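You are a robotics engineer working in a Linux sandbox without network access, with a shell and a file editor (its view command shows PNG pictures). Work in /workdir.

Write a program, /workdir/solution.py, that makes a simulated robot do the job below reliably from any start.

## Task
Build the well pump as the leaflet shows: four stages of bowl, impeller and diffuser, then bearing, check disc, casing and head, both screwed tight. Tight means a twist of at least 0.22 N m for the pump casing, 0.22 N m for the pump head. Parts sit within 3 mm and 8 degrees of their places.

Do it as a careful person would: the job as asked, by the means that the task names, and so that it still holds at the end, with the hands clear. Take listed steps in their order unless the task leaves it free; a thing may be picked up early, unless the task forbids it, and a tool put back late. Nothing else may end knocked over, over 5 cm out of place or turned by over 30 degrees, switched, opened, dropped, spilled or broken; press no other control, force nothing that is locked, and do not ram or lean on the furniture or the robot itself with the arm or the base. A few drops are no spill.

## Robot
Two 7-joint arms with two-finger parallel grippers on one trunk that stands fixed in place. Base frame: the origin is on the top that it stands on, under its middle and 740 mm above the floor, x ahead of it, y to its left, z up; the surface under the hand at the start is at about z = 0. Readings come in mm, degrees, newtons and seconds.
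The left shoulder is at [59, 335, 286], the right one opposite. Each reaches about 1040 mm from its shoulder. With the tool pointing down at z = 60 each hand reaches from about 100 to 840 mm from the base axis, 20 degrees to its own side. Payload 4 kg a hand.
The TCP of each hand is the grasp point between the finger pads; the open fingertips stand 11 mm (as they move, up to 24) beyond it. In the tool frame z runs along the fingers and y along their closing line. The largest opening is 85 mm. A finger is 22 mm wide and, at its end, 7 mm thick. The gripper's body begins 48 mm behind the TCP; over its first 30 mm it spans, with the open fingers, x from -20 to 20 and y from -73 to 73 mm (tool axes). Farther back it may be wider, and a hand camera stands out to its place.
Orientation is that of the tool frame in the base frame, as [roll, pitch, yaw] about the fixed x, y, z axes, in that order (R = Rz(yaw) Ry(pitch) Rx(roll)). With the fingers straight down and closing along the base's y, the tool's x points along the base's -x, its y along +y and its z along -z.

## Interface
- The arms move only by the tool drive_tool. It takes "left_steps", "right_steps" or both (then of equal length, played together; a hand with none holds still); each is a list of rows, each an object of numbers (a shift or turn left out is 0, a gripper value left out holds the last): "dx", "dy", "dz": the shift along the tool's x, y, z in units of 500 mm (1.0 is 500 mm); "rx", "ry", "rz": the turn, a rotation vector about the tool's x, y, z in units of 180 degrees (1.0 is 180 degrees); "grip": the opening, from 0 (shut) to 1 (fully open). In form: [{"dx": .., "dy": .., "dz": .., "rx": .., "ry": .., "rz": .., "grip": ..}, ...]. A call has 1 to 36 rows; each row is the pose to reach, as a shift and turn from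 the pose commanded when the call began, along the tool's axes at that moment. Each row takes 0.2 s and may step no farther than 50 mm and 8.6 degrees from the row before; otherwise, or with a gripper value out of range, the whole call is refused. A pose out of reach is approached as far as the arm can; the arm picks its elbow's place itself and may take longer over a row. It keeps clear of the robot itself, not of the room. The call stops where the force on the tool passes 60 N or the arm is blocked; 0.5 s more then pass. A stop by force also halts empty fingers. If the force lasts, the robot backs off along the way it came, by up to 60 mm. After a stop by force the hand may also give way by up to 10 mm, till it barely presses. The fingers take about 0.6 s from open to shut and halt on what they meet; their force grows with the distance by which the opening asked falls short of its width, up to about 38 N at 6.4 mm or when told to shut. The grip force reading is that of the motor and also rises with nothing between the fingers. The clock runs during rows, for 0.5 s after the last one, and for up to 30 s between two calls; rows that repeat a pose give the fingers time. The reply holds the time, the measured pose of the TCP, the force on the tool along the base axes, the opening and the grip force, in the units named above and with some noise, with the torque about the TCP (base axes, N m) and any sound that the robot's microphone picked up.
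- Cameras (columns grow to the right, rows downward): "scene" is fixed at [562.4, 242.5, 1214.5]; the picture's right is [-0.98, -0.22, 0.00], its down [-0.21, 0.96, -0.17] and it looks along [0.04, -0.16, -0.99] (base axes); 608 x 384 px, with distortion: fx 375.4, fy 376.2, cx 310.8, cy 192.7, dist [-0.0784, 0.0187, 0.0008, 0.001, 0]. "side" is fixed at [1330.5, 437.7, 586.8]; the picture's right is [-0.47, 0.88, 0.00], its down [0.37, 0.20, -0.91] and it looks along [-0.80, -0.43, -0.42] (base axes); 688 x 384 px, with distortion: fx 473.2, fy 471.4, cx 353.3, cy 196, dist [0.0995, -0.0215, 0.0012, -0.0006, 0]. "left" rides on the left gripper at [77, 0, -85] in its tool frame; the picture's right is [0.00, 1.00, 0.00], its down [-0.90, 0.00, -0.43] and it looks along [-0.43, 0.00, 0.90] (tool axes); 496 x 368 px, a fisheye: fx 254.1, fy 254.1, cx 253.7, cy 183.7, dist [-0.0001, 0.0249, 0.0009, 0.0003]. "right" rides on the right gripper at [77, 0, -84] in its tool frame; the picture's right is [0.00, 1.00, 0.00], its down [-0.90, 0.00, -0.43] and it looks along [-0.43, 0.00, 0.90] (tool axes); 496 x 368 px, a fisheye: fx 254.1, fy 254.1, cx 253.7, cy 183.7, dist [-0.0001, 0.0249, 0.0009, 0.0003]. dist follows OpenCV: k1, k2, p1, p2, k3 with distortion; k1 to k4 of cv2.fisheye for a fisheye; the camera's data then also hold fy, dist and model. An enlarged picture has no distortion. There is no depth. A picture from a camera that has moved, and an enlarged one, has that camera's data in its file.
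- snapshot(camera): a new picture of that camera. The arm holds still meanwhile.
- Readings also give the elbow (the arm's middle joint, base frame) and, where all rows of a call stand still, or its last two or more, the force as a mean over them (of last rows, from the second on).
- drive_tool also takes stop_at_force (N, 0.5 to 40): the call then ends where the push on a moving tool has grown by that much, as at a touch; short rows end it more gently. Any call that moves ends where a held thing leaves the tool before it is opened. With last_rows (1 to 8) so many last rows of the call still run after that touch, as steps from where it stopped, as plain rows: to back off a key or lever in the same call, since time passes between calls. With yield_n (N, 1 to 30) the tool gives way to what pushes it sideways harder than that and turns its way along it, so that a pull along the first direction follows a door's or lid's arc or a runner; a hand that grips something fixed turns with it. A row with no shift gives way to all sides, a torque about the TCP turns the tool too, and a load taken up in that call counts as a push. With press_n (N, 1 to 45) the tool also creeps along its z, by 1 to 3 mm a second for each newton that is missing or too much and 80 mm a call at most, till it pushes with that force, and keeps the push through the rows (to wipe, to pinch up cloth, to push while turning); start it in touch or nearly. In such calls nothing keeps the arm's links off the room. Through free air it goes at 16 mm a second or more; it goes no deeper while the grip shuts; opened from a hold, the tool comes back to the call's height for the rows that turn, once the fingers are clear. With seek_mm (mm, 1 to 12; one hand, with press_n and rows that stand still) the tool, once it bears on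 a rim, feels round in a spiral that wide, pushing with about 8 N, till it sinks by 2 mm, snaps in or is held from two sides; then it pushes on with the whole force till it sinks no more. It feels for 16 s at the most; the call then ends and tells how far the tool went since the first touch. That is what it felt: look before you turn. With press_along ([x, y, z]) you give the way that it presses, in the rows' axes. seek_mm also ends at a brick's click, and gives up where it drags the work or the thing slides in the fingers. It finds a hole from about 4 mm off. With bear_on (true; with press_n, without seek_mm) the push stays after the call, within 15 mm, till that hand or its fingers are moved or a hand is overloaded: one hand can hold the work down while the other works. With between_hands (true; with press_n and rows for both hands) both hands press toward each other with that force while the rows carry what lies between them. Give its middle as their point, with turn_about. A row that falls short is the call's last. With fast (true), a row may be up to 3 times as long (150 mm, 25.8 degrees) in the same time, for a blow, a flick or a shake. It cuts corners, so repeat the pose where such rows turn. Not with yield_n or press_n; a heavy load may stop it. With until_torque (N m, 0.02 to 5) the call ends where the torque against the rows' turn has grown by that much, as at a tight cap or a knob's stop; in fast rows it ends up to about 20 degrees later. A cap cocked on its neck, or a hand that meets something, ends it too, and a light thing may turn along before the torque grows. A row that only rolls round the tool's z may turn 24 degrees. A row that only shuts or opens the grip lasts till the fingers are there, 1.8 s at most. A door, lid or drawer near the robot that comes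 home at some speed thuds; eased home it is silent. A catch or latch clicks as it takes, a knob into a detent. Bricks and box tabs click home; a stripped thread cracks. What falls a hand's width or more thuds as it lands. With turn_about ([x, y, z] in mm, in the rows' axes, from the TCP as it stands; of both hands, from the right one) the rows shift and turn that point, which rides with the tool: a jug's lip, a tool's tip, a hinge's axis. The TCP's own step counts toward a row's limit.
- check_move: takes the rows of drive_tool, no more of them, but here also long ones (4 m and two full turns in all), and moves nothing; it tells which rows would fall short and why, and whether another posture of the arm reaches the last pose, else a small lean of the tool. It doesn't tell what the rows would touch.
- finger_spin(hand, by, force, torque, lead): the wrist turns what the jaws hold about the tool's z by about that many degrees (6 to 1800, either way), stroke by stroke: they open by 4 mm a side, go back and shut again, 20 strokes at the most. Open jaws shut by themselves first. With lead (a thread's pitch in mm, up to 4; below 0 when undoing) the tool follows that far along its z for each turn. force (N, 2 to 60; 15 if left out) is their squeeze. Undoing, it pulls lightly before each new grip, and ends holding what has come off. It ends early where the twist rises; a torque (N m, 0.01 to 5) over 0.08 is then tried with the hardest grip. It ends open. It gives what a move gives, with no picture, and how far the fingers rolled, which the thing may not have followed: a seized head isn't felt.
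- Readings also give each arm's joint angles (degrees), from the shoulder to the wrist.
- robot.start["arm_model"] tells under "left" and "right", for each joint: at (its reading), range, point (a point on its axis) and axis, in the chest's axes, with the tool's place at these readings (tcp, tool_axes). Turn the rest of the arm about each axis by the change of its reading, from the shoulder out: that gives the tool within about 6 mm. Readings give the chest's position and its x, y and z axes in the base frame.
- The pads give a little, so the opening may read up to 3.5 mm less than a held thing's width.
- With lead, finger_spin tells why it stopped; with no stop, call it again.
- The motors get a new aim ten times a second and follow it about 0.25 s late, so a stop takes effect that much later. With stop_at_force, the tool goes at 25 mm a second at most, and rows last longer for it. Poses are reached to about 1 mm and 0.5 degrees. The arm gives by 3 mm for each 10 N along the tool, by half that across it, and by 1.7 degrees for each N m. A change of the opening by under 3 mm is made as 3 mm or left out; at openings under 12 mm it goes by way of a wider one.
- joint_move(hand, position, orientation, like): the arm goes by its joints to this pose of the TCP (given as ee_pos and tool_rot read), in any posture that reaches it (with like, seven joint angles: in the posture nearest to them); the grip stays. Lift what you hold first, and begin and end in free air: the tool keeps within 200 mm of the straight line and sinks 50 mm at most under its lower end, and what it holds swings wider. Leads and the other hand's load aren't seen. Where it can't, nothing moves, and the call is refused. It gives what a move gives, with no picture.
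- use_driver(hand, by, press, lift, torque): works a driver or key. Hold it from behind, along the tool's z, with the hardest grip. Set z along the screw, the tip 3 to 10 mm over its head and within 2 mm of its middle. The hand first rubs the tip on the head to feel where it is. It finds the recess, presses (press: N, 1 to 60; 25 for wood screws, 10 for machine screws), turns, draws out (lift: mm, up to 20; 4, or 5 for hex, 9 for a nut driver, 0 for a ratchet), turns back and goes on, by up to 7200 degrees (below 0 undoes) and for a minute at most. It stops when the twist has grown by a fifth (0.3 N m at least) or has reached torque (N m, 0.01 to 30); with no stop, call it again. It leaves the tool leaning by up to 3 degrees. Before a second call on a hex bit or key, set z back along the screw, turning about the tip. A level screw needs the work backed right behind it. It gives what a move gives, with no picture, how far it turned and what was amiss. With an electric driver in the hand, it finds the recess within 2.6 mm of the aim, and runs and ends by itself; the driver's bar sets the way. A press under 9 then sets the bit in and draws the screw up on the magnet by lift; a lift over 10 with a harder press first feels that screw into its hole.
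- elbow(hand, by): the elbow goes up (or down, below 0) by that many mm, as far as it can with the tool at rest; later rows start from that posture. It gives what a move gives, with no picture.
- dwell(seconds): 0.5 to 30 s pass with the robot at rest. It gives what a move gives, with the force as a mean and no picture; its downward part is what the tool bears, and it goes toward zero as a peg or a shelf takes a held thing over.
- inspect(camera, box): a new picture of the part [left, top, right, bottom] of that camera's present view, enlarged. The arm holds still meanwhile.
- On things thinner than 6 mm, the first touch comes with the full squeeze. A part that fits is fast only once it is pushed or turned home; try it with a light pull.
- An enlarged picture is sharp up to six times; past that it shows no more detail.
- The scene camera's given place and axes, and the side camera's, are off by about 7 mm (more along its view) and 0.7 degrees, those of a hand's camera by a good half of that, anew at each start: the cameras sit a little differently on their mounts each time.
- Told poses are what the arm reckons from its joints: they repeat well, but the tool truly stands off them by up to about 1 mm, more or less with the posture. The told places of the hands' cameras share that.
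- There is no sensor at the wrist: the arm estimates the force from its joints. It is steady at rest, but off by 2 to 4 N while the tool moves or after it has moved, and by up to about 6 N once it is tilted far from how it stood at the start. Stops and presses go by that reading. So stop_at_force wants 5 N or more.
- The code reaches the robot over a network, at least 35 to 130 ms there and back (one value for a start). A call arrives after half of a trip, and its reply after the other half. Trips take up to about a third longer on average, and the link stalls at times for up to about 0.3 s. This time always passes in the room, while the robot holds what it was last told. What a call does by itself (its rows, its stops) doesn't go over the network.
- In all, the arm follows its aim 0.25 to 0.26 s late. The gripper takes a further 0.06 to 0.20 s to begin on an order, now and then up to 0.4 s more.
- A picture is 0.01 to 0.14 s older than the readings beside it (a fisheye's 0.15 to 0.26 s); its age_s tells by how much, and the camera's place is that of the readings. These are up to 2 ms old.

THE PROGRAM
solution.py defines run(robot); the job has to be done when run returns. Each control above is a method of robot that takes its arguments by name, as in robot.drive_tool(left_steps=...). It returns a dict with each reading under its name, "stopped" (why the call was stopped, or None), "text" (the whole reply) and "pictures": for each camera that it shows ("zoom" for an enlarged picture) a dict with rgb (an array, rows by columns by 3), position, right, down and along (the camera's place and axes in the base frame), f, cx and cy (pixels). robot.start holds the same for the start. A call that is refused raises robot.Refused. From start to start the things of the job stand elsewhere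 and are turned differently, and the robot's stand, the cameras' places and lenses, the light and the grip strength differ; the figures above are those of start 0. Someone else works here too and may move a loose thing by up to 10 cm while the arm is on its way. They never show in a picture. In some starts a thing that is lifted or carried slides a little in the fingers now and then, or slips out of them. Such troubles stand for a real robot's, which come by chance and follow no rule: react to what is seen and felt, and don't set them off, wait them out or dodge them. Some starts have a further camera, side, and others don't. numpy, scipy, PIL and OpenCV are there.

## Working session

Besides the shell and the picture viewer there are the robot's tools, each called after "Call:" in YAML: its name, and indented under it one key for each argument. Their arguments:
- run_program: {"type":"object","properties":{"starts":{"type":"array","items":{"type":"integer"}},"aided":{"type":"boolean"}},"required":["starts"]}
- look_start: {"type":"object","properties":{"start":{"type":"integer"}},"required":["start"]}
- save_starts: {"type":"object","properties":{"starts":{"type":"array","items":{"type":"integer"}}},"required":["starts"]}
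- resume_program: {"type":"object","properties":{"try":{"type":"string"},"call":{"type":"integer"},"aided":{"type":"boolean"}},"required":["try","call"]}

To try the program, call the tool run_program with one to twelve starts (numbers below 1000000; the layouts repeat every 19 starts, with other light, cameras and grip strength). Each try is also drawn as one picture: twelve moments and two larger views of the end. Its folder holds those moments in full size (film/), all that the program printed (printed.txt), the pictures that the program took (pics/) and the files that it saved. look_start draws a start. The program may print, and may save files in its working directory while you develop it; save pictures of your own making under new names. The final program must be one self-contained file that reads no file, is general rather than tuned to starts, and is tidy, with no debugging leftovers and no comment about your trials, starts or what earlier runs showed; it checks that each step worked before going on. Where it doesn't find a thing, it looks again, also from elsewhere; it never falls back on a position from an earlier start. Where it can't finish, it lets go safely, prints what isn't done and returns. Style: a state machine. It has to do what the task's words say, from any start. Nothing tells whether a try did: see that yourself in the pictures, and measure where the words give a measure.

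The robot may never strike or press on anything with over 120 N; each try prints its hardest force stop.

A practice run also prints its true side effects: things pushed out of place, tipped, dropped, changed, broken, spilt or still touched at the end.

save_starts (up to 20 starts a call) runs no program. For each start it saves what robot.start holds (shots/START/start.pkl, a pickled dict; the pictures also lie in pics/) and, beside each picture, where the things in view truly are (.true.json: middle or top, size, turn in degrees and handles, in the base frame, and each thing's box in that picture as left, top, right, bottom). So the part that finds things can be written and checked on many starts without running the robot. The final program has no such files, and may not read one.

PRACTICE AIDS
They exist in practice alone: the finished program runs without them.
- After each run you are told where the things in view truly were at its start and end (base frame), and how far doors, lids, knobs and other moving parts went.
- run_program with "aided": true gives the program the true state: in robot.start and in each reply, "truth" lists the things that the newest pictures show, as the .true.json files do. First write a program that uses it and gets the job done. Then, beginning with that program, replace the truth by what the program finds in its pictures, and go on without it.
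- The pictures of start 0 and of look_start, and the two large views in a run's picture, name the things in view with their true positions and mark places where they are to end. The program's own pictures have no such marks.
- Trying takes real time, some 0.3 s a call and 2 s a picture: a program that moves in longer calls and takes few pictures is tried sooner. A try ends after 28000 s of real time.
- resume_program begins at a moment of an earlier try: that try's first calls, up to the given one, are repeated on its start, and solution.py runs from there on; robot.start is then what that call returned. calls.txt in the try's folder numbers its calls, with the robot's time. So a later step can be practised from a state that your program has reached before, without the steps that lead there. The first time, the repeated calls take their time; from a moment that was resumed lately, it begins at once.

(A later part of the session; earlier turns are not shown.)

Call:
run_program:
  starts: [20,21,22,23,24,25,26,27,28,29,30,32]
  aided: true

```text
start 20: the program ran to its end; ended at 1051 s after 588 calls; force stops 0; side effects: none; picture: runs/034_start20/film.png
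truly, at the start (base frame, mm): pump bowl middle [494.0, -169.0, 7.0], turned 105.0 degrees; pump impeller middle [218.0, -268.0, 12.0], turned -58.0 degrees; pump diffuser middle [426.0, 202.0, 7.0], turned 154.0 degrees; pump bowl middle [201.0, -56.0, 7.0], turned 81.0 degrees; pump impeller middle [349.0, -437.0, 12.0], turned 98.0 degrees; pump diffuser middle [469.0, 347.0, 7.0], turned -149.0 degrees; pump bowl middle [399.0, -151.0, 7.0], turned 66.0 degrees; pump impeller middle [258.0, -131.0, 12.0], turned -1.0 degrees; pump diffuser middle [350.0, 71.0, 7.0], turned 83.0 degrees; pump bowl middle [203.0, 369.0, 7.0], turned -89.0 degrees; pump impeller middle [234.0, -359.0, 12.0], turned 49.0 degrees; pump diffuser middle [297.0, 230.0, 7.0], turned 76.0 degrees; top bearing middle [228.0, -439.0, 9.0], turned -93.0 degrees; check disc middle [461.0, -43.0, 13.0], turned -116.0 degrees; pump casing middle [496.0, -292.0, 28.0], turned -1.0 degrees; pump head middle [418.0, -423.0, 20.0], turned -178.0 degrees
truly, at the end (base frame, mm): pump bowl middle [345.0, -65.0, 70.0], turned 100.0 degrees; pump impeller middle [345.0, -65.0, 103.0], turned -90.0 degrees; pump diffuser middle [345.0, -65.0, 131.0], turned -176.0 degrees; pump bowl middle [345.0, -65.0, 95.0], turned 127.0 degrees; pump impeller middle [345.0, -65.0, 128.0], turned 150.0 degrees; pump diffuser middle [345.0, -65.0, 81.0], turned -159.0 degrees; pump bowl middle [345.0, -65.0, 120.0], turned 62.0 degrees; pump impeller middle [345.0, -65.0, 78.0], turned -29.0 degrees; pump diffuser middle [345.0, -65.0, 106.0], turned 95.0 degrees; pump bowl middle [345.0, -65.0, 144.0], turned 31.0 degrees; pump impeller middle [345.0, -65.0, 153.0], turned 29.0 degrees; pump diffuser middle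 [345.0, -65.0, 156.0], turned 99.0 degrees; top bearing middle [346.0, -65.0, 171.0], turned -99.0 degrees; check disc middle [346.0, -66.0, 187.0], turned -109.0 degrees; pump casing middle [345.0, -65.0, 123.0], turned -51.0 degrees; pump head middle [345.0, -65.0, 203.0], turned -43.0 degrees
Setback in the step to put on the bowl (put_down): stopped in row 19 (left hand): the held thing left the tool; the commanded pose is now the measured one
Setback in the step to put on the casing (grasp): stopped in row 4 (right hand): the held thing left the tool; the commanded pose is now the measured one
The pump is built and screwed tight.

start 21: the program ran to its end; ended at 1099 s after 594 calls; force stops 0; side effects: none; picture: runs/034_start21/film.png
truly, at the start (base frame, mm): pump bowl middle [263.0, 43.0, 7.0], turned 79.0 degrees; pump impeller middle [414.0, -19.0, 12.0], turned 86.0 degrees; pump diffuser middle [187.0, 377.0, 7.0], turned -47.0 degrees; pump bowl middle [379.0, 55.0, 7.0], turned -25.0 degrees; pump impeller middle [271.0, -349.0, 12.0], turned 75.0 degrees; pump diffuser middle [286.0, 224.0, 7.0], turned -5.0 degrees; pump bowl middle [154.0, -133.0, 7.0], turned 103.0 degrees; pump impeller middle [240.0, -173.0, 12.0], turned 34.0 degrees; pump diffuser middle [400.0, -140.0, 7.0], turned -101.0 degrees; pump bowl middle [135.0, 175.0, 7.0], turned 88.0 degrees; pump impeller middle [379.0, -260.0, 12.0], turned 126.0 degrees; pump diffuser middle [452.0, 230.0, 7.0], turned -148.0 degrees; top bearing middle [95.0, -237.0, 9.0], turned 83.0 degrees; check disc middle [454.0, -378.0, 13.0], turned -81.0 degrees; pump casing middle [562.0, -201.0, 28.0], turned 131.0 degrees; pump head middle [372.0, -477.0, 20.0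], turned 176.0 degrees
truly, at the end (base frame, mm): pump bowl middle [295.0, -65.0, 144.0], turned -39.0 degrees; pump impeller middle [295.0, -65.0, 78.0], turned 91.0 degrees; pump diffuser middle [295.0, -65.0, 156.0], turned 87.0 degrees; pump bowl middle [295.0, -65.0, 95.0], turned -13.0 degrees; pump impeller middle [295.0, -65.0, 153.0], turned 89.0 degrees; pump diffuser middle [295.0, -65.0, 131.0], turned 21.0 degrees; pump bowl middle [295.0, -65.0, 70.0], turned 138.0 degrees; pump impeller middle [295.0, -65.0, 103.0], turned 31.0 degrees; pump diffuser middle [295.0, -65.0, 106.0], turned -92.0 degrees; pump bowl middle [295.0, -65.0, 120.0], turned 99.0 degrees; pump impeller middle [295.0, -65.0, 128.0], turned 150.0 degrees; pump diffuser middle [295.0, -65.0, 81.0], turned -150.0 degrees; top bearing middle [295.0, -65.0, 171.0], turned 72.0 degrees; check disc middle [295.0, -66.0, 187.0], turned -63.0 degrees; pump casing middle [295.0, -65.0, 123.0], turned 54.0 degrees; pump head middle [295.0, -65.0, 203.0], turned 127.0 degrees
Setback in the step to put on the diffuser (carry): stopped in row 34 (left hand): the held thing left the tool; the commanded pose is now the measured one
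The pump is built and screwed tight.

start 22: the program ran to its end; ended at 949 s after 549 calls; force stops 0; side effects: none; picture: runs/034_start22/film.png
truly, at the start (base frame, mm): pump bowl middle [227.0, -49.0, 7.0], turned 127.0 degrees; pump impeller middle [530.0, 36.0, 12.0], turned -19.0 degrees; pump diffuser middle [525.0, 161.0, 7.0], turned 118.0 degrees; pump bowl middle [222.0, 47.0, 7.0], turned 174.0 degrees; pump impeller middle [356.0, 141.0, 12.0], turned 101.0 degrees; pump diffuser middle [389.0, 260.0, 7.0], turned -163.0 degrees; pump bowl middle [252.0, 141.0, 7.0], turned -157.0 degrees; pump impeller middle [420.0, -26.0, 12.0], turned 74.0 degrees; pump diffuser middle [441.0, 407.0, 7.0], turned 16.0 degrees; pump bowl middle [220.0, 431.0, 7.0], turned -99.0 degrees; pump impeller middle [396.0, -211.0, 12.0], turned 116.0 degrees; pump diffuser middle [510.0, 285.0, 7.0], turned 70.0 degrees; top bearing middle [288.0, -320.0, 9.0], turned -135.0 degrees; check disc middle [467.0, 64.0, 13.0], turned 139.0 degrees; pump casing middle [633.0, -207.0, 28.0], turned 158.0 degrees; pump head middle [294.0, -209.0, 20.0], turned -151.0 degrees
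truly, at the end (base frame, mm): pump bowl middle [345.0, 35.0, 70.0], turned 158.0 degrees; pump impeller middle [345.0, 35.0, 78.0], turned -90.0 degrees; pump diffuser middle [345.0, 35.0, 81.0], turned 132.0 degrees; pump bowl middle [345.0, 35.0, 120.0], turned 114.0 degrees; pump impeller middle [345.0, 35.0, 153.0], turned 150.0 degrees; pump diffuser middle [345.0, 36.0, 106.0], turned -172.0 degrees; pump bowl middle [345.0, 35.0, 95.0], turned -172.0 degrees; pump impeller middle [345.0, 35.0, 103.0], turned 90.0 degrees; pump diffuser middle [345.0, 35.0, 156.0], turned -66.0 degrees; pump bowl middle [345.0, 35.0, 144.0], turned -37.0 degrees; pump impeller middle [345.0, 35.0, 128.0], turned 149.0 degrees; pump diffuser middle [345.0, 35.0, 131.0], turned 68.0 degrees; top bearing middle [345.0, 35.0, 171.0], turned 10.0 degrees; check disc middle [345.0, 35.0, 187.0], turned 132.0 degrees; pump casing middle [345.0, 35.0, 123.0], turned -86.0 degrees; pump head middle [345.0, 35.0, 203.0], turned -56.0 degrees
Setback in the step to put on the impeller (grasp): the fingers shut to 0 mm
The pump is built and screwed tight.

start 23: the program ran to its end; ended at 1020 s after 583 calls; force stops 0; side effects: none; picture: runs/034_start23/film.png
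truly, at the start (base frame, mm): pump bowl middle [396.0, -143.0, 7.0], turned 175.0 degrees; pump impeller middle [316.0, -161.0, 12.0], turned 120.0 degrees; pump diffuser middle [329.0, 139.0, 7.0], turned 68.0 degrees; pump bowl middle [422.0, -31.0, 7.0], turned 141.0 degrees; pump impeller middle [558.0, -180.0, 12.0], turned 20.0 degrees; pump diffuser middle [441.0, 268.0, 7.0], turned -53.0 degrees; pump bowl middle [247.0, 119.0, 7.0], turned 72.0 degrees; pump impeller middle [164.0, 58.0, 12.0], turned -73.0 degrees; pump diffuser middle [189.0, 239.0, 7.0], turned -62.0 degrees; pump bowl middle [221.0, 427.0, 7.0], turned 112.0 degrees; pump impeller middle [368.0, 51.0, 12.0], turned 56.0 degrees; pump diffuser middle [460.0, 68.0, 7.0], turned -128.0 degrees; top bearing middle [138.0, -238.0, 9.0], turned 145.0 degrees; check disc middle [287.0, -272.0, 13.0], turned -126.0 degrees; pump casing middle [174.0, -72.0, 28.0], turned -128.0 degrees; pump head middle [307.0, -413.0, 20.0], turned 159.0 degrees
truly, at the end (base frame, mm): pump bowl middle [295.0, -15.0, 120.0], turned -156.0 degrees; pump impeller middle [295.0, -15.0, 78.0], turned 90.0 degrees; pump diffuser middle [295.0, -15.0, 106.0], turned 101.0 degrees; pump bowl middle [295.0, -15.0, 70.0], turned 168.0 degrees; pump impeller middle [295.0, -15.0, 103.0], turned 89.0 degrees; pump diffuser middle [295.0, -15.0, 156.0], turned -30.0 degrees; pump bowl middle [295.0, -15.0, 95.0], turned 99.0 degrees; pump impeller middle [295.0, -15.0, 128.0], turned -90.0 degrees; pump diffuser middle [295.0, -15.0, 131.0], turned -62.0 degrees; pump bowl middle [295.0, -15.0, 144.0], turned -75.0 degrees; pump impeller middle [295.0, -15.0, 153.0], turned 31.0 degrees; pump diffuser middle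 [295.0, -15.0, 81.0], turned -111.0 degrees; top bearing middle [295.0, -15.0, 171.0], turned 137.0 degrees; check disc middle [295.0, -16.0, 187.0], turned 148.0 degrees; pump casing middle [295.0, -15.0, 123.0], turned 46.0 degrees; pump head middle [295.0, -15.0, 203.0], turned -42.0 degrees
Setback in the step to put on the bowl (grasp): the fingers shut to 0 mm
Setback in the step to put on the check disc (check): it does not rest on its seat
The pump is built and screwed tight.

start 24: the program ran to its end; ended at 999 s after 562 calls; force stops 0; side effects: none; picture: runs/034_start24/film.png
truly, at the start (base frame, mm): pump bowl middle [369.0, 58.0, 7.0], turned -134.0 degrees; pump impeller middle [576.0, -439.0, 12.0], turned 66.0 degrees; pump diffuser middle [112.0, -42.0, 7.0], turned 145.0 degrees; pump bowl middle [482.0, 230.0, 7.0], turned -66.0 degrees; pump impeller middle [379.0, -176.0, 12.0], turned 38.0 degrees; pump diffuser middle [237.0, -42.0, 7.0], turned 57.0 degrees; pump bowl middle [409.0, 402.0, 7.0], turned 103.0 degrees; pump impeller middle [302.0, -327.0, 12.0], turned -67.0 degrees; pump diffuser middle [233.0, 168.0, 7.0], turned -157.0 degrees; pump bowl middle [347.0, 289.0, 7.0], turned -156.0 degrees; pump impeller middle [251.0, -140.0, 12.0], turned 15.0 degrees; pump diffuser middle [484.0, 65.0, 7.0], turned 88.0 degrees; top bearing middle [642.0, -302.0, 9.0], turned -16.0 degrees; check disc middle [482.0, -86.0, 13.0], turned -34.0 degrees; pump casing middle [565.0, -193.0, 28.0], turned -159.0 degrees; pump head middle [176.0, -329.0, 20.0], turned -150.0 degrees
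truly, at the end (base frame, mm): pump bowl middle [346.0, -65.0, 95.0], turned 153.0 degrees; pump impeller middle [345.0, -65.0, 128.0], turned 150.0 degrees; pump diffuser middle [345.0, -65.0, 156.0], turned 43.0 degrees; pump bowl middle [345.0, -65.0, 70.0], turned -76.0 degrees; pump impeller middle [345.0, -65.0, 103.0], turned 31.0 degrees; pump impeller middle [345.0, -65.0, 153.0], turned 149.0 degrees; pump diffuser middle [346.0, -65.0, 131.0], turned -146.0 degrees; pump bowl middle [346.0, -65.0, 144.0], turned 102.0 degrees; pump impeller middle [345.0, -65.0, 78.0], turned 91.0 degrees; pump diffuser middle [346.0, -65.0, 81.0], turned 50.0 degrees; top bearing middle [346.0, -65.0, 171.0], turned 61.0 degrees; check disc middle [345.0, -65.0, 187.0], turned -30.0 degrees; pump casing middle [345.0, -65.0, 123.0], turned 179.0 degrees; pump head middle [345.0, -65.0, 203.0], turned 143.0 degrees
The pump is built and screwed tight.

start 25: the program ran to its end; ended at 960 s after 545 calls; force stops 0; side effects: none; picture: runs/034_start25/film.png
truly, at the start (base frame, mm): pump bowl middle [315.0, -71.0, 7.0], turned 93.0 degrees; pump impeller middle [470.0, -103.0, 12.0], turned 153.0 degrees; pump diffuser middle [409.0, 263.0, 7.0], turned -37.0 degrees; pump bowl middle [226.0, 64.0, 7.0], turned 62.0 degrees; pump impeller middle [335.0, -302.0, 12.0], turned 20.0 degrees; pump diffuser middle [315.0, 161.0, 7.0], turned 94.0 degrees; pump bowl middle [60.0, 120.0, 7.0], turned -4.0 degrees; pump impeller middle [505.0, 50.0, 12.0], turned -97.0 degrees; pump diffuser middle [219.0, 387.0, 7.0], turned -2.0 degrees; pump bowl middle [482.0, 361.0, 7.0], turned -126.0 degrees; pump impeller middle [399.0, -96.0,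 12.0], turned 70.0 degrees; pump diffuser middle [551.0, 180.0, 7.0], turned 31.0 degrees; top bearing middle [231.0, -192.0, 9.0], turned -152.0 degrees; check disc middle [137.0, -222.0, 13.0], turned 143.0 degrees; pump casing middle [557.0, -162.0, 28.0], turned -128.0 degrees; pump head middle [489.0, -308.0, 20.0], turned 157.0 degrees
truly, at the end (base frame, mm): pump bowl middle [345.0, 35.0, 70.0], turned 144.0 degrees; pump impeller middle [345.0, 35.0, 128.0], turned -90.0 degrees; pump diffuser middle [345.0, 35.0, 106.0], turned -52.0 degrees; pump impeller middle [345.0, 35.0, 153.0], turned 150.0 degrees; pump diffuser middle [345.0, 35.0, 131.0], turned 85.0 degrees; pump impeller middle [345.0, 35.0, 78.0], turned -150.0 degrees; pump bowl middle [345.0, 35.0, 95.0], turned 179.0 degrees; pump impeller middle [345.0, 35.0, 103.0], turned 30.0 degrees; pump diffuser middle [345.0, 35.0, 81.0], turned 42.0 degrees; top bearing middle [345.0, 36.0, 171.0], turned -124.0 degrees; check disc middle [345.0, 36.0, 187.0], turned -165.0 degrees; pump casing middle [345.0, 35.0, 123.0], turned -34.0 degrees; pump head middle [345.0, 35.0, 203.0], turned -123.0 degrees
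The pump is built and screwed tight.

start 26: the program ran to its end; ended at 992 s after 540 calls; force stops 0; side effects: none; picture: runs/034_start26/film.png
truly, at the start (base frame, mm): pump bowl middle [449.0, -79.0, 7.0], turned -78.0 degrees; pump impeller middle [225.0, -121.0, 12.0], turned 109.0 degrees; pump diffuser middle [474.0, 170.0, 7.0], turned 123.0 degrees; pump bowl middle [452.0, -2.0, 7.0], turned 75.0 degrees; pump impeller middle [193.0, -32.0, 12.0], turned -173.0 degrees; pump diffuser middle [354.0, 339.0, 7.0], turned 22.0 degrees; pump bowl middle [490.0, 273.0, 7.0], turned -18.0 degrees; pump impeller middle [560.0, -307.0, 12.0], turned 72.0 degrees; pump diffuser middle [201.0, 347.0, 7.0], turned 147.0 degrees; pump bowl middle [250.0, 188.0, 7.0], turned 39.0 degrees; pump impeller middle [214.0, -442.0, 12.0], turned 43.0 degrees; pump diffuser middle [92.0, 123.0, 7.0], turned -1.0 degrees; top bearing middle [315.0, -177.0, 9.0], turned -99.0 degrees; check disc middle [370.0, -113.0, 13.0], turned 10.0 degrees; pump casing middle [472.0, -165.0, 28.0], turned 10.0 degrees; pump head middle [456.0, -272.0, 20.0], turned -135.0 degrees
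truly, at the end (base frame, mm): pump bowl middle [295.0, -15.0, 144.0], turned -56.0 degrees; pump impeller middle [295.0, -15.0, 78.0], turned 91.0 degrees; pump diffuser middle [295.0, -15.0, 81.0], turned 143.0 degrees; pump bowl middle [295.0, -15.0, 70.0], turned 99.0 degrees; pump impeller middle [295.0, -15.0, 128.0], turned -150.0 degrees; pump diffuser middle [295.0, -15.0, 131.0], turned 35.0 degrees; pump bowl middle [295.0, -15.0, 95.0], turned 4.0 degrees; pump impeller middle [295.0, -15.0, 103.0], turned -150.0 degrees; pump diffuser middle [295.0, -15.0, 156.0], turned -178.0 degrees; pump bowl middle [295.0, -15.0, 120.0], turned 62.0 degrees; pump impeller middle [295.0, -15.0, 153.0], turned -91.0 degrees; top bearing middle [295.0, -15.0, 171.0], turned -91.0 degrees; check disc middle [295.0, -16.0, 187.0], turned 49.0 degrees; pump casing middle [295.0, -15.0, 123.0], turned -47.0 degrees; pump head middle [295.0, -15.0, 203.0], turned 13.0 degrees
The pump is built and screwed tight.

start 27: the program ran to its end; ended at 1270 s after 732 calls; force stops 0; side effects: none; picture: runs/034_start27/film.png
truly, at the start (base frame, mm): pump bowl middle [223.0, 185.0, 7.0], turned 47.0 degrees; pump impeller middle [334.0, 139.0, 12.0], turned -147.0 degrees; pump diffuser middle [538.0, 206.0, 7.0], turned 24.0 degrees; pump bowl middle [187.0, 271.0, 7.0], turned -149.0 degrees; pump impeller middle [530.0, -241.0, 12.0], turned 160.0 degrees; pump diffuser middle [349.0, 216.0, 7.0], turned -109.0 degrees; pump bowl middle [401.0, 308.0, 7.0], turned 122.0 degrees; pump impeller middle [242.0, 89.0, 12.0], turned -49.0 degrees; pump diffuser middle [306.0, 436.0, 7.0], turned -10.0 degrees; pump bowl middle [430.0, 429.0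, 7.0], turned 140.0 degrees; pump impeller middle [452.0, 89.0, 12.0], turned 27.0 degrees; pump diffuser middle [531.0, -17.0, 7.0], turned 91.0 degrees; top bearing middle [128.0, -203.0, 9.0], turned 118.0 degrees; check disc middle [463.0, -231.0, 13.0], turned 75.0 degrees; pump casing middle [642.0, -139.0, 28.0], turned -64.0 degrees; pump head middle [369.0, -127.0, 20.0], turned 67.0 degrees
truly, at the end (base frame, mm): pump bowl middle [345.0, 35.0, 70.0], turned 26.0 degrees; pump impeller middle [345.0, 35.0, 128.0], turned -150.0 degrees; pump diffuser middle [345.0, 35.0, 131.0], turned 28.0 degrees; pump bowl middle [345.0, 35.0, 120.0], turned -170.0 degrees; pump impeller middle [345.0, 35.0, 153.0], turned -91.0 degrees; pump diffuser middle [345.0, 35.0, 106.0], turned -119.0 degrees; pump bowl middle [345.0, 35.0, 95.0], turned 114.0 degrees; pump impeller middle [345.0, 35.0, 78.0], turned -31.0 degrees; pump diffuser middle [345.0, 35.0, 156.0], turned 31.0 degrees; pump bowl middle [345.0, 35.0, 144.0], turned 96.0 degrees; pump impeller middle [345.0, 35.0, 103.0], turned -30.0 degrees; pump diffuser middle [345.0, 35.0, 81.0], turned 108.0 degrees; top bearing middle [345.0, 35.0, 171.0], turned 171.0 degrees; check disc middle [345.0, 35.0, 187.0], turned 84.0 degrees; pump casing middle [345.0, 35.0, 123.0], turned 153.0 degrees; pump head middle [345.0, 35.0, 203.0], turned 149.0 degrees
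Setback in the step to put on the bowl (grasp): the fingers shut to 0 mm
Setback in the step to put on the impeller (carry): stopped in row 3 (right hand): the held thing left the tool; the commanded pose is now the measured one
Setback in the step to put on the impeller (grasp): the fingers shut to 0 mm
Setback in the step to put on the impeller (grasp): the fingers shut to 0 mm
Setback in the step to put on the impeller (grasp): the fingers shut to 0 mm
Setback in the step to put on the impeller (grasp): the fingers met something on their way down
Setback in the step to put on the impeller (grasp): stopped in row 1 (right hand): the held thing left the tool; the commanded pose is now the measured one
The pump is built and screwed tight.

start 28: the program ran to its end; ended at 1020 s after 593 calls; force stops 0; side effects: none; picture: runs/034_start28/film.png
truly, at the start (base frame, mm): pump bowl middle [193.0, 320.0, 7.0], turned 72.0 degrees; pump impeller middle [240.0, -61.0, 12.0], turned -99.0 degrees; pump diffuser middle [247.0, 108.0, 7.0], turned -148.0 degrees; pump bowl middle [151.0, 111.0, 7.0], turned -3.0 degrees; pump impeller middle [231.0, 25.0, 12.0], turned 1.0 degrees; pump diffuser middle [368.0, 280.0, 7.0], turned -21.0 degrees; pump bowl middle [414.0, 174.0, 7.0], turned 20.0 degrees; pump impeller middle [561.0, -12.0, 12.0], turned 19.0 degrees; pump diffuser middle [435.0, -29.0, 7.0], turned 164.0 degrees; pump bowl middle [480.0, 78.0, 7.0], turned 33.0 degrees; pump impeller middle [306.0, -101.0, 12.0], turned 166.0 degrees; pump diffuser middle [459.0, 277.0, 7.0], turned 169.0 degrees; top bearing middle [513.0, -387.0, 9.0], turned 43.0 degrees; check disc middle [209.0, -344.0, 13.0], turned -89.0 degrees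; pump casing middle [643.0, -165.0, 28.0], turned 44.0 degrees; pump head middle [431.0, -123.0, 20.0], turned -158.0 degrees
truly, at the end (base frame, mm): pump bowl middle [345.0, 35.0, 144.0], turned 123.0 degrees; pump impeller middle [345.0, 35.0, 103.0], turned -89.0 degrees; pump diffuser middle [345.0, 35.0, 106.0], turned -162.0 degrees; pump bowl middle [345.0, 35.0, 120.0], turned -44.0 degrees; pump impeller middle [345.0, 35.0, 128.0], turned -30.0 degrees; pump diffuser middle [345.0, 35.0, 156.0], turned -147.0 degrees; pump bowl middle [345.0, 35.0, 70.0], turned 4.0 degrees; pump impeller middle [345.0, 35.0, 78.0], turned -30.0 degrees; pump diffuser middle [345.0, 35.0, 131.0], turned 123.0 degrees; pump bowl middle [345.0, 35.0, 95.0], turned -35.0 degrees; pump impeller middle [345.0, 35.0, 153.0], turned -150.0 degrees; pump diffuser middle [345.0, 35.0, 81.0], turned 135.0 degrees; top bearing middle [344.0, 36.0, 171.0], turned 105.0 degrees; check disc middle [344.0, 35.0, 187.0], turned 118.0 degrees; pump casing middle [345.0, 35.0, 123.0], turned -55.0 degrees; pump head middle [345.0, 35.0, 203.0], turned -103.0 degrees
Setback in the step to put on the bowl (grasp): the fingers shut to 0 mm
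The pump is built and screwed tight.

start 29: the program ran to its end; ended at 1004 s after 556 calls; force stops 0; side effects: none; picture: runs/034_start29/film.png
truly, at the start (base frame, mm): pump bowl middle [406.0, 292.0, 7.0], turned 124.0 degrees; pump impeller middle [291.0, 151.0, 12.0], turned -126.0 degrees; pump diffuser middle [183.0, 132.0, 7.0], turned 162.0 degrees; pump bowl middle [494.0, 175.0, 7.0], turned -99.0 degrees; pump impeller middle [197.0, -365.0, 12.0], turned 131.0 degrees; pump diffuser middle [231.0, -86.0, 7.0], turned 78.0 degrees; pump bowl middle [475.0, -8.0, 7.0], turned 93.0 degrees; pump impeller middle [338.0, -122.0, 12.0], turned -100.0 degrees; pump diffuser middle [183.0, 264.0, 7.0], turned -111.0 degrees; pump bowl middle [316.0, 267.0, 7.0], turned -90.0 degrees; pump impeller middle [496.0, -177.0, 12.0], turned -154.0 degrees; pump diffuser middle [447.0, 98.0, 7.0], turned -69.0 degrees; top bearing middle [590.0, -185.0, 9.0], turned -142.0 degrees; check disc middle [308.0, -313.0, 13.0], turned 19.0 degrees; pump casing middle [412.0, -334.0, 28.0], turned -50.0 degrees; pump head middle [374.0, -462.0, 20.0], turned 34.0 degrees
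truly, at the end (base frame, mm): pump bowl middle [345.0, -15.0, 120.0], turned 134.0 degrees; pump impeller middle [345.0, -15.0, 128.0], turned -90.0 degrees; pump diffuser middle [345.0, -14.0, 131.0], turned 139.0 degrees; pump bowl middle [345.0, -15.0, 70.0], turned -129.0 degrees; pump impeller middle [345.0, -15.0, 153.0], turned 89.0 degrees; pump diffuser middle [345.0, -15.0, 106.0], turned 111.0 degrees; pump bowl middle [346.0, -15.0, 95.0], turned 83.0 degrees; pump diffuser middle [345.0, -14.0, 156.0], turned -117.0 degrees; pump bowl middle [345.0, -14.0, 144.0], turned -38.0 degrees; pump impeller middle [345.0, -15.0, 103.0], turned -90.0 degrees; pump diffuser middle [345.0, -15.0, 81.0], turned -103.0 degrees; top bearing middle [345.0, -14.0, 171.0], turned -109.0 degrees; check disc middle [345.0, -14.0, 187.0], turned -162.0 degrees; pump casing middle [345.0, -15.0, 123.0], turned -73.0 degrees; pump head middle [345.0, -15.0, 203.0], turned -179.0 degrees
Setback in the step to put on the check disc (check): it does not rest on its seat
The pump is built and screwed tight.

start 30: the program ran to its end; ended at 942 s after 514 calls; force stops 0; side effects: none; picture: runs/034_start30/film.png
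truly, at the start (base frame, mm): pump bowl middle [185.0, -96.0, 7.0], turned 10.0 degrees; pump impeller middle [362.0, -123.0, 12.0], turned -172.0 degrees; pump diffuser middle [75.0, 199.0, 7.0], turned 13.0 degrees; pump bowl middle [170.0, 73.0, 7.0], turned -24.0 degrees; pump impeller middle [395.0, -428.0, 12.0], turned 22.0 degrees; pump diffuser middle [293.0, 251.0, 7.0], turned 169.0 degrees; pump bowl middle [375.0, 30.0, 7.0], turned 110.0 degrees; pump impeller middle [278.0, -161.0, 12.0], turned -159.0 degrees; pump diffuser middle [415.0, 188.0, 7.0], turned 11.0 degrees; pump bowl middle [336.0, 154.0, 7.0], turned -160.0 degrees; pump impeller middle [110.0, -100.0, 12.0], turned -108.0 degrees; pump diffuser middle [466.0, 295.0, 7.0], turned -6.0 degrees; top bearing middle [220.0, -396.0, 9.0], turned -30.0 degrees; check disc middle [387.0, -55.0, 13.0], turned -53.0 degrees; pump casing middle [505.0, -320.0, 28.0], turned 30.0 degrees; pump head middle [451.0, -186.0, 20.0], turned 115.0 degrees
truly, at the end (base frame, mm): pump bowl middle [295.0, -15.0, 70.0], turned 78.0 degrees; pump impeller middle [295.0, -15.0, 103.0], turned -151.0 degrees; pump impeller middle [295.0, -15.0, 128.0], turned -151.0 degrees; pump diffuser middle [295.0, -15.0, 156.0], turned -175.0 degrees; pump bowl middle [295.0, -15.0, 144.0], turned 14.0 degrees; pump impeller middle [295.0, -15.0, 78.0], turned 151.0 degrees; pump diffuser middle [295.0, -15.0, 106.0], turned 48.0 degrees; pump bowl middle [295.0, -14.0, 95.0], turned -127.0 degrees; pump diffuser middle [295.0, -14.0, 81.0], turned -52.0 degrees; top bearing middle [295.0, -15.0, 171.0], turned 145.0 degrees; check disc middle [294.0, -14.0, 187.0], turned -171.0 degrees; pump casing middle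 [295.0, -15.0, 123.0], turned -49.0 degrees; pump head middle [295.0, -15.0, 203.0], turned -164.0 degrees
Setback in the step to put on the head (grasp): the fingers met something on their way down
The pump is built and screwed tight.

start 32: the program ran to its end; ended at 1055 s after 575 calls; force stops 0; side effects: none; picture: runs/034_start32/film.png
truly, at the start (base frame, mm): pump bowl middle [243.0, 355.0, 7.0], turned 73.0 degrees; pump impeller middle [224.0, 51.0, 12.0], turned 4.0 degrees; pump diffuser middle [299.0, 91.0, 7.0], turned 81.0 degrees; pump bowl middle [390.0, 99.0, 7.0], turned -137.0 degrees; pump impeller middle [218.0, -113.0, 12.0], turned -28.0 degrees; pump diffuser middle [509.0, 39.0, 7.0], turned -15.0 degrees; pump bowl middle [265.0, 208.0, 7.0], turned -118.0 degrees; pump impeller middle [376.0, -402.0, 12.0], turned -134.0 degrees; pump diffuser middle [369.0, 251.0, 7.0], turned -46.0 degrees; pump bowl middle [491.0, -41.0, 7.0], turned -79.0 degrees; pump impeller middle [236.0, -335.0, 12.0], turned 102.0 degrees; pump diffuser middle [480.0, 155.0, 7.0], turned -13.0 degrees; top bearing middle [459.0, -434.0, 9.0], turned 22.0 degrees; check disc middle [291.0, -148.0, 13.0], turned -39.0 degrees; pump casing middle [599.0, -231.0, 28.0], turned -112.0 degrees; pump head middle [434.0, -154.0, 20.0], turned -120.0 degrees
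truly, at the end (base frame, mm): pump bowl middle [345.0, -65.0, 144.0], turned -92.0 degrees; pump impeller middle [345.0, -65.0, 103.0], turned -90.0 degrees; pump diffuser middle [345.0, -65.0, 131.0], turned 89.0 degrees; pump bowl middle [346.0, -65.0, 95.0], turned -111.0 degrees; pump impeller middle [345.0, -65.0, 78.0], turned -30.0 degrees; pump diffuser middle [345.0, -65.0, 106.0], turned -38.0 degrees; pump bowl middle [346.0, -65.0, 120.0], turned -85.0 degrees; pump impeller middle [345.0, -65.0, 128.0], turned -91.0 degrees; pump diffuser middle [345.0, -65.0, 156.0], turned -111.0 degrees; pump bowl middle [345.0, -65.0, 70.0], turned -88.0 degrees; pump impeller middle [345.0, -65.0, 153.0], turned 90.0 degrees; pump diffuser middle [345.0, -65.0, 81.0], turned -43.0 degrees; top bearing middle [345.0, -64.0, 171.0], turned 102.0 degrees; check disc middle [345.0, -64.0, 187.0], turned -59.0 degrees; pump casing middle [345.0, -65.0, 123.0], turned -74.0 degrees; pump head middle [345.0, -65.0, 203.0], turned -144.0 degrees
Setback in the step to put on the bowl (survey): it found no way there; nothing moved
The pump is built and screwed tight.
```

```bash
cd /workdir; cp solution.py tmp/sol_034.py; for s in 23 29; do echo == $s; ./lg 034_start$s 170 | grep -B9 -A1 "does not rest"; done; echo == 32;  ./lg 034_start32 190 | grep -B4 -A6 "no way there" | cut -c1-190; echo == 30; ./lg 034_start30 170 | grep -B6 -A1 "met something"; echo == 20; ./lg 034_start20 170 | grep -B6 -m1 "left the tool"
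```

```text
== 23
[467 642s] posture check disc [ 285.3 -268.4 0. ] -> [ 287.6 -270.3 0. ] yaw 5 tilt 0 score 0.98 [([287.0, -272.0, 13.0], -126.0, 0)]
[467 642s] grasp 13 check disc r [ 282.5 -275.2 120. ] az 120 lean 30 gap 85.2
[474 653s] carry 13 check disc r [ 290.7 -274.8 263.4] az 120 lean 30 gap 12.0
[476 655s] fit gauge check disc [295.8 -12.5 228.5] d [ 0.2 -0.5 -0.2] t [0. 0. 0.] share 0.71 [([295.0, -14.0, 242.0], -153.0, 0)]
[476 655s] insert 13 check disc r [295.6 -18.7 263.5] az 93 lean 30 gap 12.0
[481 660s] feel -4.7 12 False F [-0.9 -0.4 0.3] part [ -1. -0.3 180.6]
[482 663s] feel -15.6 10 True F [-1. -0.1 0. ] part [ 0. 0.3 174.4]
[482 663s] check 13 check disc r [295.4 -18.7 209.4] az 93 lean 30 gap 12.0
[484 664s] fit measure check disc [295.4 -12.3 178.8] d [0.7 0. 4.6] t [ 0. -0. 0.] share 0.70 [([295.0, -15.0, 187.0], -153.0, 0)]
[485 665s] !! Trouble('it does not rest on its seat') [295.5 -18.8 209.5] 12.0 [153.1 -19.6 110.3 127.3 -12.3 28.1 64.7]
[485 665s] recover 13 check disc r [295.5 -18.8 209.5] az 93 lean 30 gap 12.0
== 29
[436 609s] approach 13 check disc r [ 308.8 -304.5 120.3] az 142 lean 30 gap 84.7
[439 634s] grasp 13 check disc r [ 307.3 -313.4 120.1] az -146 lean 15 gap 84.7
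[445 643s] carry 13 check disc r [ 308. -313.3 262.8] az -146 lean 15 gap 11.9
[447 649s] fit gauge check disc [347.3 -12.1 229.8] d [1.5 0.2 2.1] t [-0. 0. 0.] share 0.56 [([347.0, -13.0, 240.0], -147.0, 0)]
[447 649s] insert 13 check disc r [347.2 -12.5 262.4] az 48 lean 15 gap 11.9
[452 653s] feel -4.9 12 False F [-1.2 -0.6 1.8] part [ 0.1 -0.3 181.2]
[453 656s] feel -16.2 10 True F [-1.8 0.3 1.8] part [ -0. -0. 176.9]
[453 656s] check 13 check disc r [345.2 -14.6 209.5] az 48 lean 15 gap 11.9
[455 657s] fit measure check disc [346. -12.6 179.3] d [1.6 0.5 2.5] t [-0. -0. -0.] share 0.68 [([345.0, -15.0, 187.0], -147.0, 0)]
[456 659s] !! Trouble('it does not rest on its seat') [345.3 -14.5 209.6] 11.9 [-107.5 -15.3 -144.3 113.3 -18.1 40.5 21.3]
[456 659s] recover 13 check disc r [345.3 -14.5 209.6] az 48 lean 15 gap 11.9
== 32
[10 30s] share 0.99 views 3
[19 48s] share 0.98 views 3
[19 48s] cal ([2.21, 0.75, 0.78, -0.13, -0.09, -0.02], [344.41, -64.83, 0.0], np.float64(89.84)) ([-2.91, -1.87, 4.44, -0.02, 0.01, -0.02], [344.98, -64.41, 0.0], np.float64(89.74)) Leaflet(
[19 48s] survey 0 bowl l [349.5 -49.3 246.4] az -104 lean 35 gap 85.2
[20 49s] !! Refused('it found no way there; nothing moved') [349.4 -49.9 330.7] 85.2 [ -15.9 52.8 -102.3 95.7 40.2 63.2 20. ]
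[20 49s] recover 0 bowl l [349.4 -49.9 330.7] az -104 lean 35 gap 85.2
[22 53s] survey 0 bowl l [349.5 -49.8 330.3] az -104 lean 35 gap 85.2
[32 58s] parts [('impe', 375, -399), ('impe', 238, -334), ('chec', 294, -150), ('bear', 459, -436), ('head', 434, -156), ('casi', 613, -228), ('impe', 225, 57), ('impe', 219, -100), ('diff',
[32 58s] choose 0 bowl l [294.1 329. 358.5] az -0 lean 25 gap 85.2
[32 58s] pick left [491.1 -44.8 0. ] bowl az -41 lean 30 up 30 cpu 0.0
[32 58s] approach 0 bowl l [294.1 329. 358.5] az -0 lean 25 gap 85.2
== 30
[460 768s] choose 16 head r [ 60.9 -686.1 320.5] az -90 lean 30 gap 85.2
[460 768s] pick right [ 390. -967.9 0. ] head az -63 lean 30 up 30 cpu 0.1
[460 768s] approach 16 head r [ 60.9 -686.1 320.5] az -90 lean 30 gap 85.2
[466 776s] posture head [ 390. -967.9 0. ] -> [ 379.2 -969.7 0. ] yaw 0 tilt 0 score 0.61 [([451.0, -186.0, 20.0], 115.0, 0)]
[466 776s] grasp 16 head r [ 388.2 -964.4 119.7] az -63 lean 30 gap 85.2
[468 783s] feel -50.0 10 True F [-1.3 -0.6 0.2] part None
[468 783s] !! Trouble('the fingers met something on their way down') [ 378.1 -966.5 45. ] 68.4 [ 84.1 -71.9 114.8 83.4 94.2 49.6 -55.9]
[468 783s] recover 16 head r [ 378.1 -966.5 45. ] az -63 lean 30 gap 68.4
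== 20
[316 428s] pick left [201.3 370.2 0. ] bowl az 181 lean 30 up 30 cpu 5.8
[316 428s] approach 9 bowl r [344.5 -68. 284.5] az 83 lean 30 gap 62.1
[321 447s] posture bowl [202. 369. 0.] -> [201.8 369.2 0. ] yaw 0 tilt 0 score 0.99 [([203.0, 369.0, 7.0], -89.0, 0)]
[321 447s] grasp 9 bowl l [205.1 370.2 120. ] az 181 lean 30 gap 85.1
[328 458s] carry 9 bowl l [205.8 369.1 253.2] az 181 lean 30 gap 49.9
[328 458s] put_down 9 bowl l [205.8 369.1 253.2] az 181 lean 30 gap 49.9
[329 463s] text drive_tool ['heard: thud', 'stopped in row 19 (left hand): the held thing left the tool; the commanded pose is now the measured one']
```

```bash
cd /workdir; ./lg 034_start27 175 | grep -A75 -m1 "left the tool" | grep -vE "recover|survey|parts \[|text" | cut -c1-175 | head -64
```

```text
[104 170s] !! Trouble('stopped in row 3 (right hand): the held thing left the tool; the commanded pose is now the measured one') [ 497.8 -163.1 263.2] 0.0 [ -0.4 8.2 -19. 115.
[117 177s] look_for_lost 1 impeller r [ 294.3 -328.9 358.7] az -0 lean 25 gap 28.0
[122 187s] review 1 impeller r [ 474.7 -165.1 298.7] az 21 lean 30 gap 85.2
[122 187s] choose 1 impeller r [ 474.7 -165.1 298.7] az 21 lean 30 gap 85.2
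[122 187s] pick right [ 529.9 -239.8 0. ] impeller az 11 lean 30 up 30 cpu 0.1
[122 187s] approach 1 impeller r [ 474.7 -165.1 298.7] az 21 lean 30 gap 85.2
[126 191s] posture impeller [ 527.1 -237.6 0. ] -> [ 531.5 -239.1 17.5] yaw -2 tilt 180 score 0.74 [([529.0, -238.0, 12.0], -141.0, 180)]
[126 191s] choose 1 impeller r [ 524.3 -240.7 120.2] az 11 lean 30 gap 85.2
[126 191s] pick right [244.2 79.8 0. ] impeller az 81 lean 30 up 30 cpu 0.3
[126 191s] approach 1 impeller r [ 524.3 -240.7 120.2] az 11 lean 30 gap 85.2
[132 200s] posture impeller [242.6 88.6 0. ] -> [242.7 88.4 0. ] yaw 0 tilt 0 score 0.99 [([242.0, 89.0, 12.0], -49.0, 0)]
[132 200s] grasp 1 impeller r [243.7 74.3 119.6] az 81 lean 30 gap 85.2
[139 211s] carry 1 impeller r [242.1 82. 264.7] az 81 lean 30 gap 15.5
[141 213s] fit gauge impeller [346.3 33.8 228.5] d [ 0.5 -0.3 0.3] t [0. 0. 0.] share 0.87 [([346.0, 34.0, 240.0], -40.0, 0)]
[143 214s] fit gauge impeller [345.8 31. 221.2] d [-2.1 0.3 -7.3] t [-0. -0. 0.] share 0.74 [([346.0, 33.0, 240.0], -31.0, 0)]
[143 214s] insert 1 impeller r [346.7 27. 264.1] az 100 lean 30 gap 15.5
[147 219s] feel -9.8 12 False F [ 1.9 1. -0.2] part [ -0.6 0. 170.9]
[147 219s] push_home 1 impeller r [345.7 29.5 213.8] az 99 lean 30 gap 15.5
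[180 253s] push 168/-0/2 166/-1/2 165/1/1 164/6/1 162/4/1 160/7/2 160/11/1 158/11/2 156/14/1 154/14/1 152/15/1 149/15/2 144/16/2 137/16/2 132/16/3 125/16/2 119/16/2 113/16/3 1
[180 253s] check 1 impeller r [345.8 27.9 100.9] az 99 lean 30 gap 15.5
[182 254s] fit measure impeller [345.4 33.9 66.8] d [0.3 0.1 6.9] t [ 0. 0. -0.] share 0.83 [([345.0, 35.0, 78.0], -31.0, 0)]
[183 256s] choose 2 diffuser r [345. 28.1 296.3] az 99 lean 30 gap 28.0
[183 256s] pick right [530.5 -20. 0. ] diffuser az 33 lean 30 up 30 cpu 0.0
[183 256s] approach 2 diffuser r [345. 28.1 296.3] az 99 lean 30 gap 28.0
[189 262s] posture diffuser [531.9 -19.7 0. ] -> [531. -18.1 0. ] yaw 0 tilt 0 score 0.83 [([531.0, -17.0, 7.0], 91.0, 0)]
[189 262s] grasp 2 diffuser r [527.2 -21.8 119.7] az 33 lean 30 gap 85.2
[196 274s] carry 2 diffuser r [528.1 -20.4 256.1] az 33 lean 30 gap 49.2
[198 276s] fit gauge diffuser [346.3 32.7 228.2] d [ 0.1 -0.5 0.2] t [-0. 0. -0.] share 0.82 [([346.0, 33.0, 235.0], 108.0, 1)]
[198 276s] insert 2 diffuser r [343.4 29.7 255.4] az 52 lean 30 gap 49.2
[201 284s] feel -100.8 12 False F [-0.6 -0.1 -2.6] part [ 0.2 0.3 80.2]
[202 286s] feel -16.2 10 True F [-0.8 -0.5 0.1] part [ 0.8 0.9 74.4]
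[202 286s] check 2 diffuser r [343.2 31.5 101.6] az 52 lean 30 gap 49.2
[204 288s] fit measure diffuser [346.2 34.1 74.6] d [ 0.8 -0.2 0.2] t [ 0. 0. -0.] share 0.84 [([345.0, 35.0, 81.0], 108.0, 0)]
[205 290s] choose 3 bowl r [342. 30.5 280.8] az 52 lean 30 gap 62.0
[205 290s] pick right [393.4 259.2 0. ] bowl az 61 lean 30 up 30 cpu 0.1
[205 290s] approach 3 bowl r [342. 30.5 280.8] az 52 lean 30 gap 62.0
[211 295s] posture bowl [391.3 257.7 0. ] -> [393. 256.2 0. ] yaw 0 tilt 0 score 0.99 [([392.0, 258.0, 7.0], 123.0, 0)]
[211 295s] grasp 3 bowl r [391.1 255.5 120.6] az 61 lean 30 gap 85.2
[218 306s] carry 3 bowl r [390.6 251.8 253.8] az 61 lean 30 gap 49.5
[220 309s] fit gauge bowl [345.8 33.9 227.9] d [ 0.9 -0.3 0.6] t [ 0. -0. -0.] share 0.89 [([345.0, 35.0, 234.0], 115.0, 0)]
[220 309s] insert 3 bowl r [342.5 30.2 252.7] az 52 lean 30 gap 49.5
[225 317s] feel -86.9 12 False F [ 0.7 -0.2 -2.2] part [-0.2 -0.1 93.4]
[226 320s] feel -15.4 10 True F [ 0.3 0.6 -1.7] part [ 0.1 0.5 88.4]
[226 320s] check 3 bowl r [342.3 30.2 113.2] az 52 lean 30 gap 49.5
[228 321s] fit measure bowl [345.9 33.8 88.3] d [ 0.4 -0.2 -0.1] t [-0. 0. -0.] share 0.85 [([345.0, 35.0, 95.0], 114.0, 0)]
[229 323s] choose 4 impeller r [342.1 29.1 278.3] az 52 lean 30 gap 61.5
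[229 323s] pick right [456.2 84.2 0. ] impeller az 61 lean 30 up 30 cpu 0.2
[229 323s] approach 4 impeller r [342.1 29.1 278.3] az 52 lean 30 gap 61.5
[235 328s] posture impeller [452.5 88.7 0. ] -> [452.7 87.8 0. ] yaw 0 tilt 0 score 0.99 [([452.0, 89.0, 12.0], 27.0, 0)]
[235 328s] grasp 4 impeller r [452.7 79.1 120. ] az 61 lean 30 gap 85.2
[242 339s] carry 4 impeller r [449.7 82.1 264.4] az 61 lean 30 gap 16.0
[244 342s] fit gauge impeller [346.6 32.7 228.7] d [ 0.7 -0.5 1. ] t [ 0. 0. -0.] share 0.84 [([346.0, 34.0, 241.0], -4.0, 0)]
[246 344s] fit gauge impeller [346. 33.2 227.3] d [ 0.1 0.4 -0.8] t [-0. 0. -0.] share 0.80 [([345.0, 34.0, 240.0], -31.0, 0)]
[246 344s] insert 4 impeller r [339.4 32.7 262.9] az 3 lean 30 gap 16.0
[249 348s] feel -10.2 12 False F [ 0.3 1.5 -2.3] part [ 0.5 0.3 170.6]
[249 348s] push_home 4 impeller r [339.5 33.5 206.2] az 4 lean 30 gap 16.0
[277 377s] push 170/1/1 168/2/1 167/6/2 166/8/1 165/10/1 164/13/0 162/12/2 159/13/2 157/13/2 154/12/3 152/12/2 149/13/1 143/13/2 137/13/1 131/12/2 125/13/2 119/13/3 112/14/2 1
[277 377s] check 4 impeller r [339.4 34.2 125.2] az 4 lean 30 gap 16.0
[279 378s] fit measure impeller [346.1 34.2 89.8] d [ 0.6 0.6 -1.7] t [-0. -0. 0.] share 0.73 [([345.0, 35.0, 78.0], -31.0, 0)]
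[280 380s] choose 5 diffuser r [339.2 33.8 289. ] az 4 lean 30 gap 27.5
[280 380s] pick right [349.3 217.4 0. ] diffuser az 62 lean 30 up 30 cpu 0.0
[280 380s] approach 5 diffuser r [339.2 33.8 289. ] az 4 lean 30 gap 27.5
[286 386s] posture diffuser [350.8 215.1 0. ] -> [350.2 215.3 0. ] yaw 0 tilt 0 score 0.83 [([349.0, 216.0, 7.0], -109.0, 0)]
[286 386s] grasp 5 diffuser r [347.6 213.5 119.6] az 62 lean 30 gap 84.8Traceback (most recent call last):
  File "/workdir/./lg", line 10, in <module>
    print(re.sub(r' +',' ',l)[:w])
    ~~~~~^^^^^^^^^^^^^^^^^^^^^^^^^
BrokenPipeError: [Errno 32] Broken pipe
```

```bash
cd /workdir; ./lg 034_start30 330 x | grep -n "head" | grep -vE "'impe'.*'bowl'" | cut -c1-200 | head -24; ./lg 034_start30 999 x | grep -E "seen|parts|traces" | grep -o "^\[[0-9]* \|('head[^)]*)" | tr '\n' ' ' | sed 's/\(\[[0-9]*  \)*\(\[[0-9]* \) (/\n\2(/g' | head -20
```

```text
10:[26 51s] seen [('head', 446, -185, 1.0), ('casi', 498, -305, 0.62)]
11:[27 51s] seen [('head', 446, -185, 1.0), ('casi', 498, -291, 0.51), ('diff', 414, 190, 1.0), ('diff', 464, 296, 0.98)]
32:[57 99s] seen [('impe', 277, -159, 0.94), ('impe', 357, -122, 0.7), ('head', 446, -182, 0.82)]
223:[458 762s] choose 16 head r [295.2 -14.7 289.9] az -66 lean 0 gap 85.2
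225:[458 762s] search 16 head r [295.2 -14.7 289.9] az -66 lean 0 gap 85.2
226:[460 768s] traces [('head', 103, -693, 0.19), ('head', 390, -967, 0.19)]
227:[460 768s] choose 16 head r [ 60.9 -686.1 320.5] az -90 lean 30 gap 85.2
228:[460 768s] pick right [ 390. -967.9 0. ] head az -63 lean 30 up 30 cpu 0.1
229:[460 768s] approach 16 head r [ 60.9 -686.1 320.5] az -90 lean 30 gap 85.2
231:[466 776s] posture head [ 390. -967.9 0. ] -> [ 379.2 -969.7 0. ] yaw 0 tilt 0 score 0.61 [([451.0, -186.0, 20.0], 115.0, 0)]
232:[466 776s] grasp 16 head r [ 388.2 -964.4 119.7] az -63 lean 30 gap 85.2
235:[468 783s] recover 16 head r [ 378.1 -966.5 45. ] az -63 lean 30 gap 68.4
236:[470 786s] survey 16 head r [ 379.6 -965.1 44.6] az -63 lean 30 gap 76.1
237:[474 794s] seen [('head', 446, -185, 1.0)]
238:[475 794s] seen [('head', 446, -185, 1.0)]
240:[477 794s] seen [('head', 446, -185, 1.0)]
241:[478 794s] seen [('head', 446, -185, 1.0)]
244:[481 794s] seen [('head', 445, -184, 1.0)]
245:[481 794s] parts [('diff', 67, -11), ('chec', 207, -878), ('chec', 274, -878), ('chec', 162, -1071), ('chec', 229, -1054), ('head', 103, -693), ('chec', 347, -887), ('casi', 259, -1023), ('head', 
246:[481 794s] choose 16 head r [ 294.9 -328.4 358.5] az -0 lean 25 gap 76.3
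247:[481 794s] pick right [ 445.8 -184.3 0. ] head az -24 lean 30 up 30 cpu 0.6
248:[481 794s] approach 16 head r [ 294.9 -328.4 358.5] az -0 lean 25 gap 76.3
249:[486 805s] seen [('head', 451, -185, 0.99)]
250:[487 805s] posture head [ 451.3 -185. 0. ] -> [ 450.4 -185.9 0. ] yaw -12 tilt 0 score 0.76 [([451.0, -186.0, 20.0], 115.0, 0)]

[23 ('head', 446, -185, 1.0) 
[24 ('head', 446, -185, 1.0) 
[26 ('head', 446, -185, 1.0) 
[27 ('head', 446, -185, 1.0) 
[29 ('head', 446, -184, 1.0) 
[30 ('head', 446, -184) 
[57 ('head', 446, -182, 0.82) 
[460 ('head', 103, -693, 0.19) ('head', 390, -967, 0.19) 
[474 ('head', 446, -185, 1.0) 
[475 ('head', 446, -185, 1.0) 
[477 ('head', 446, -185, 1.0) 
[478 ('head', 446, -185, 1.0) 
[481 ('head', 445, -184, 1.0) 
[481 ('head', 103, -693) ('head', 379, -969) ('head', 445, -184) 
[486 ('head', 451, -185, 0.99) 
```

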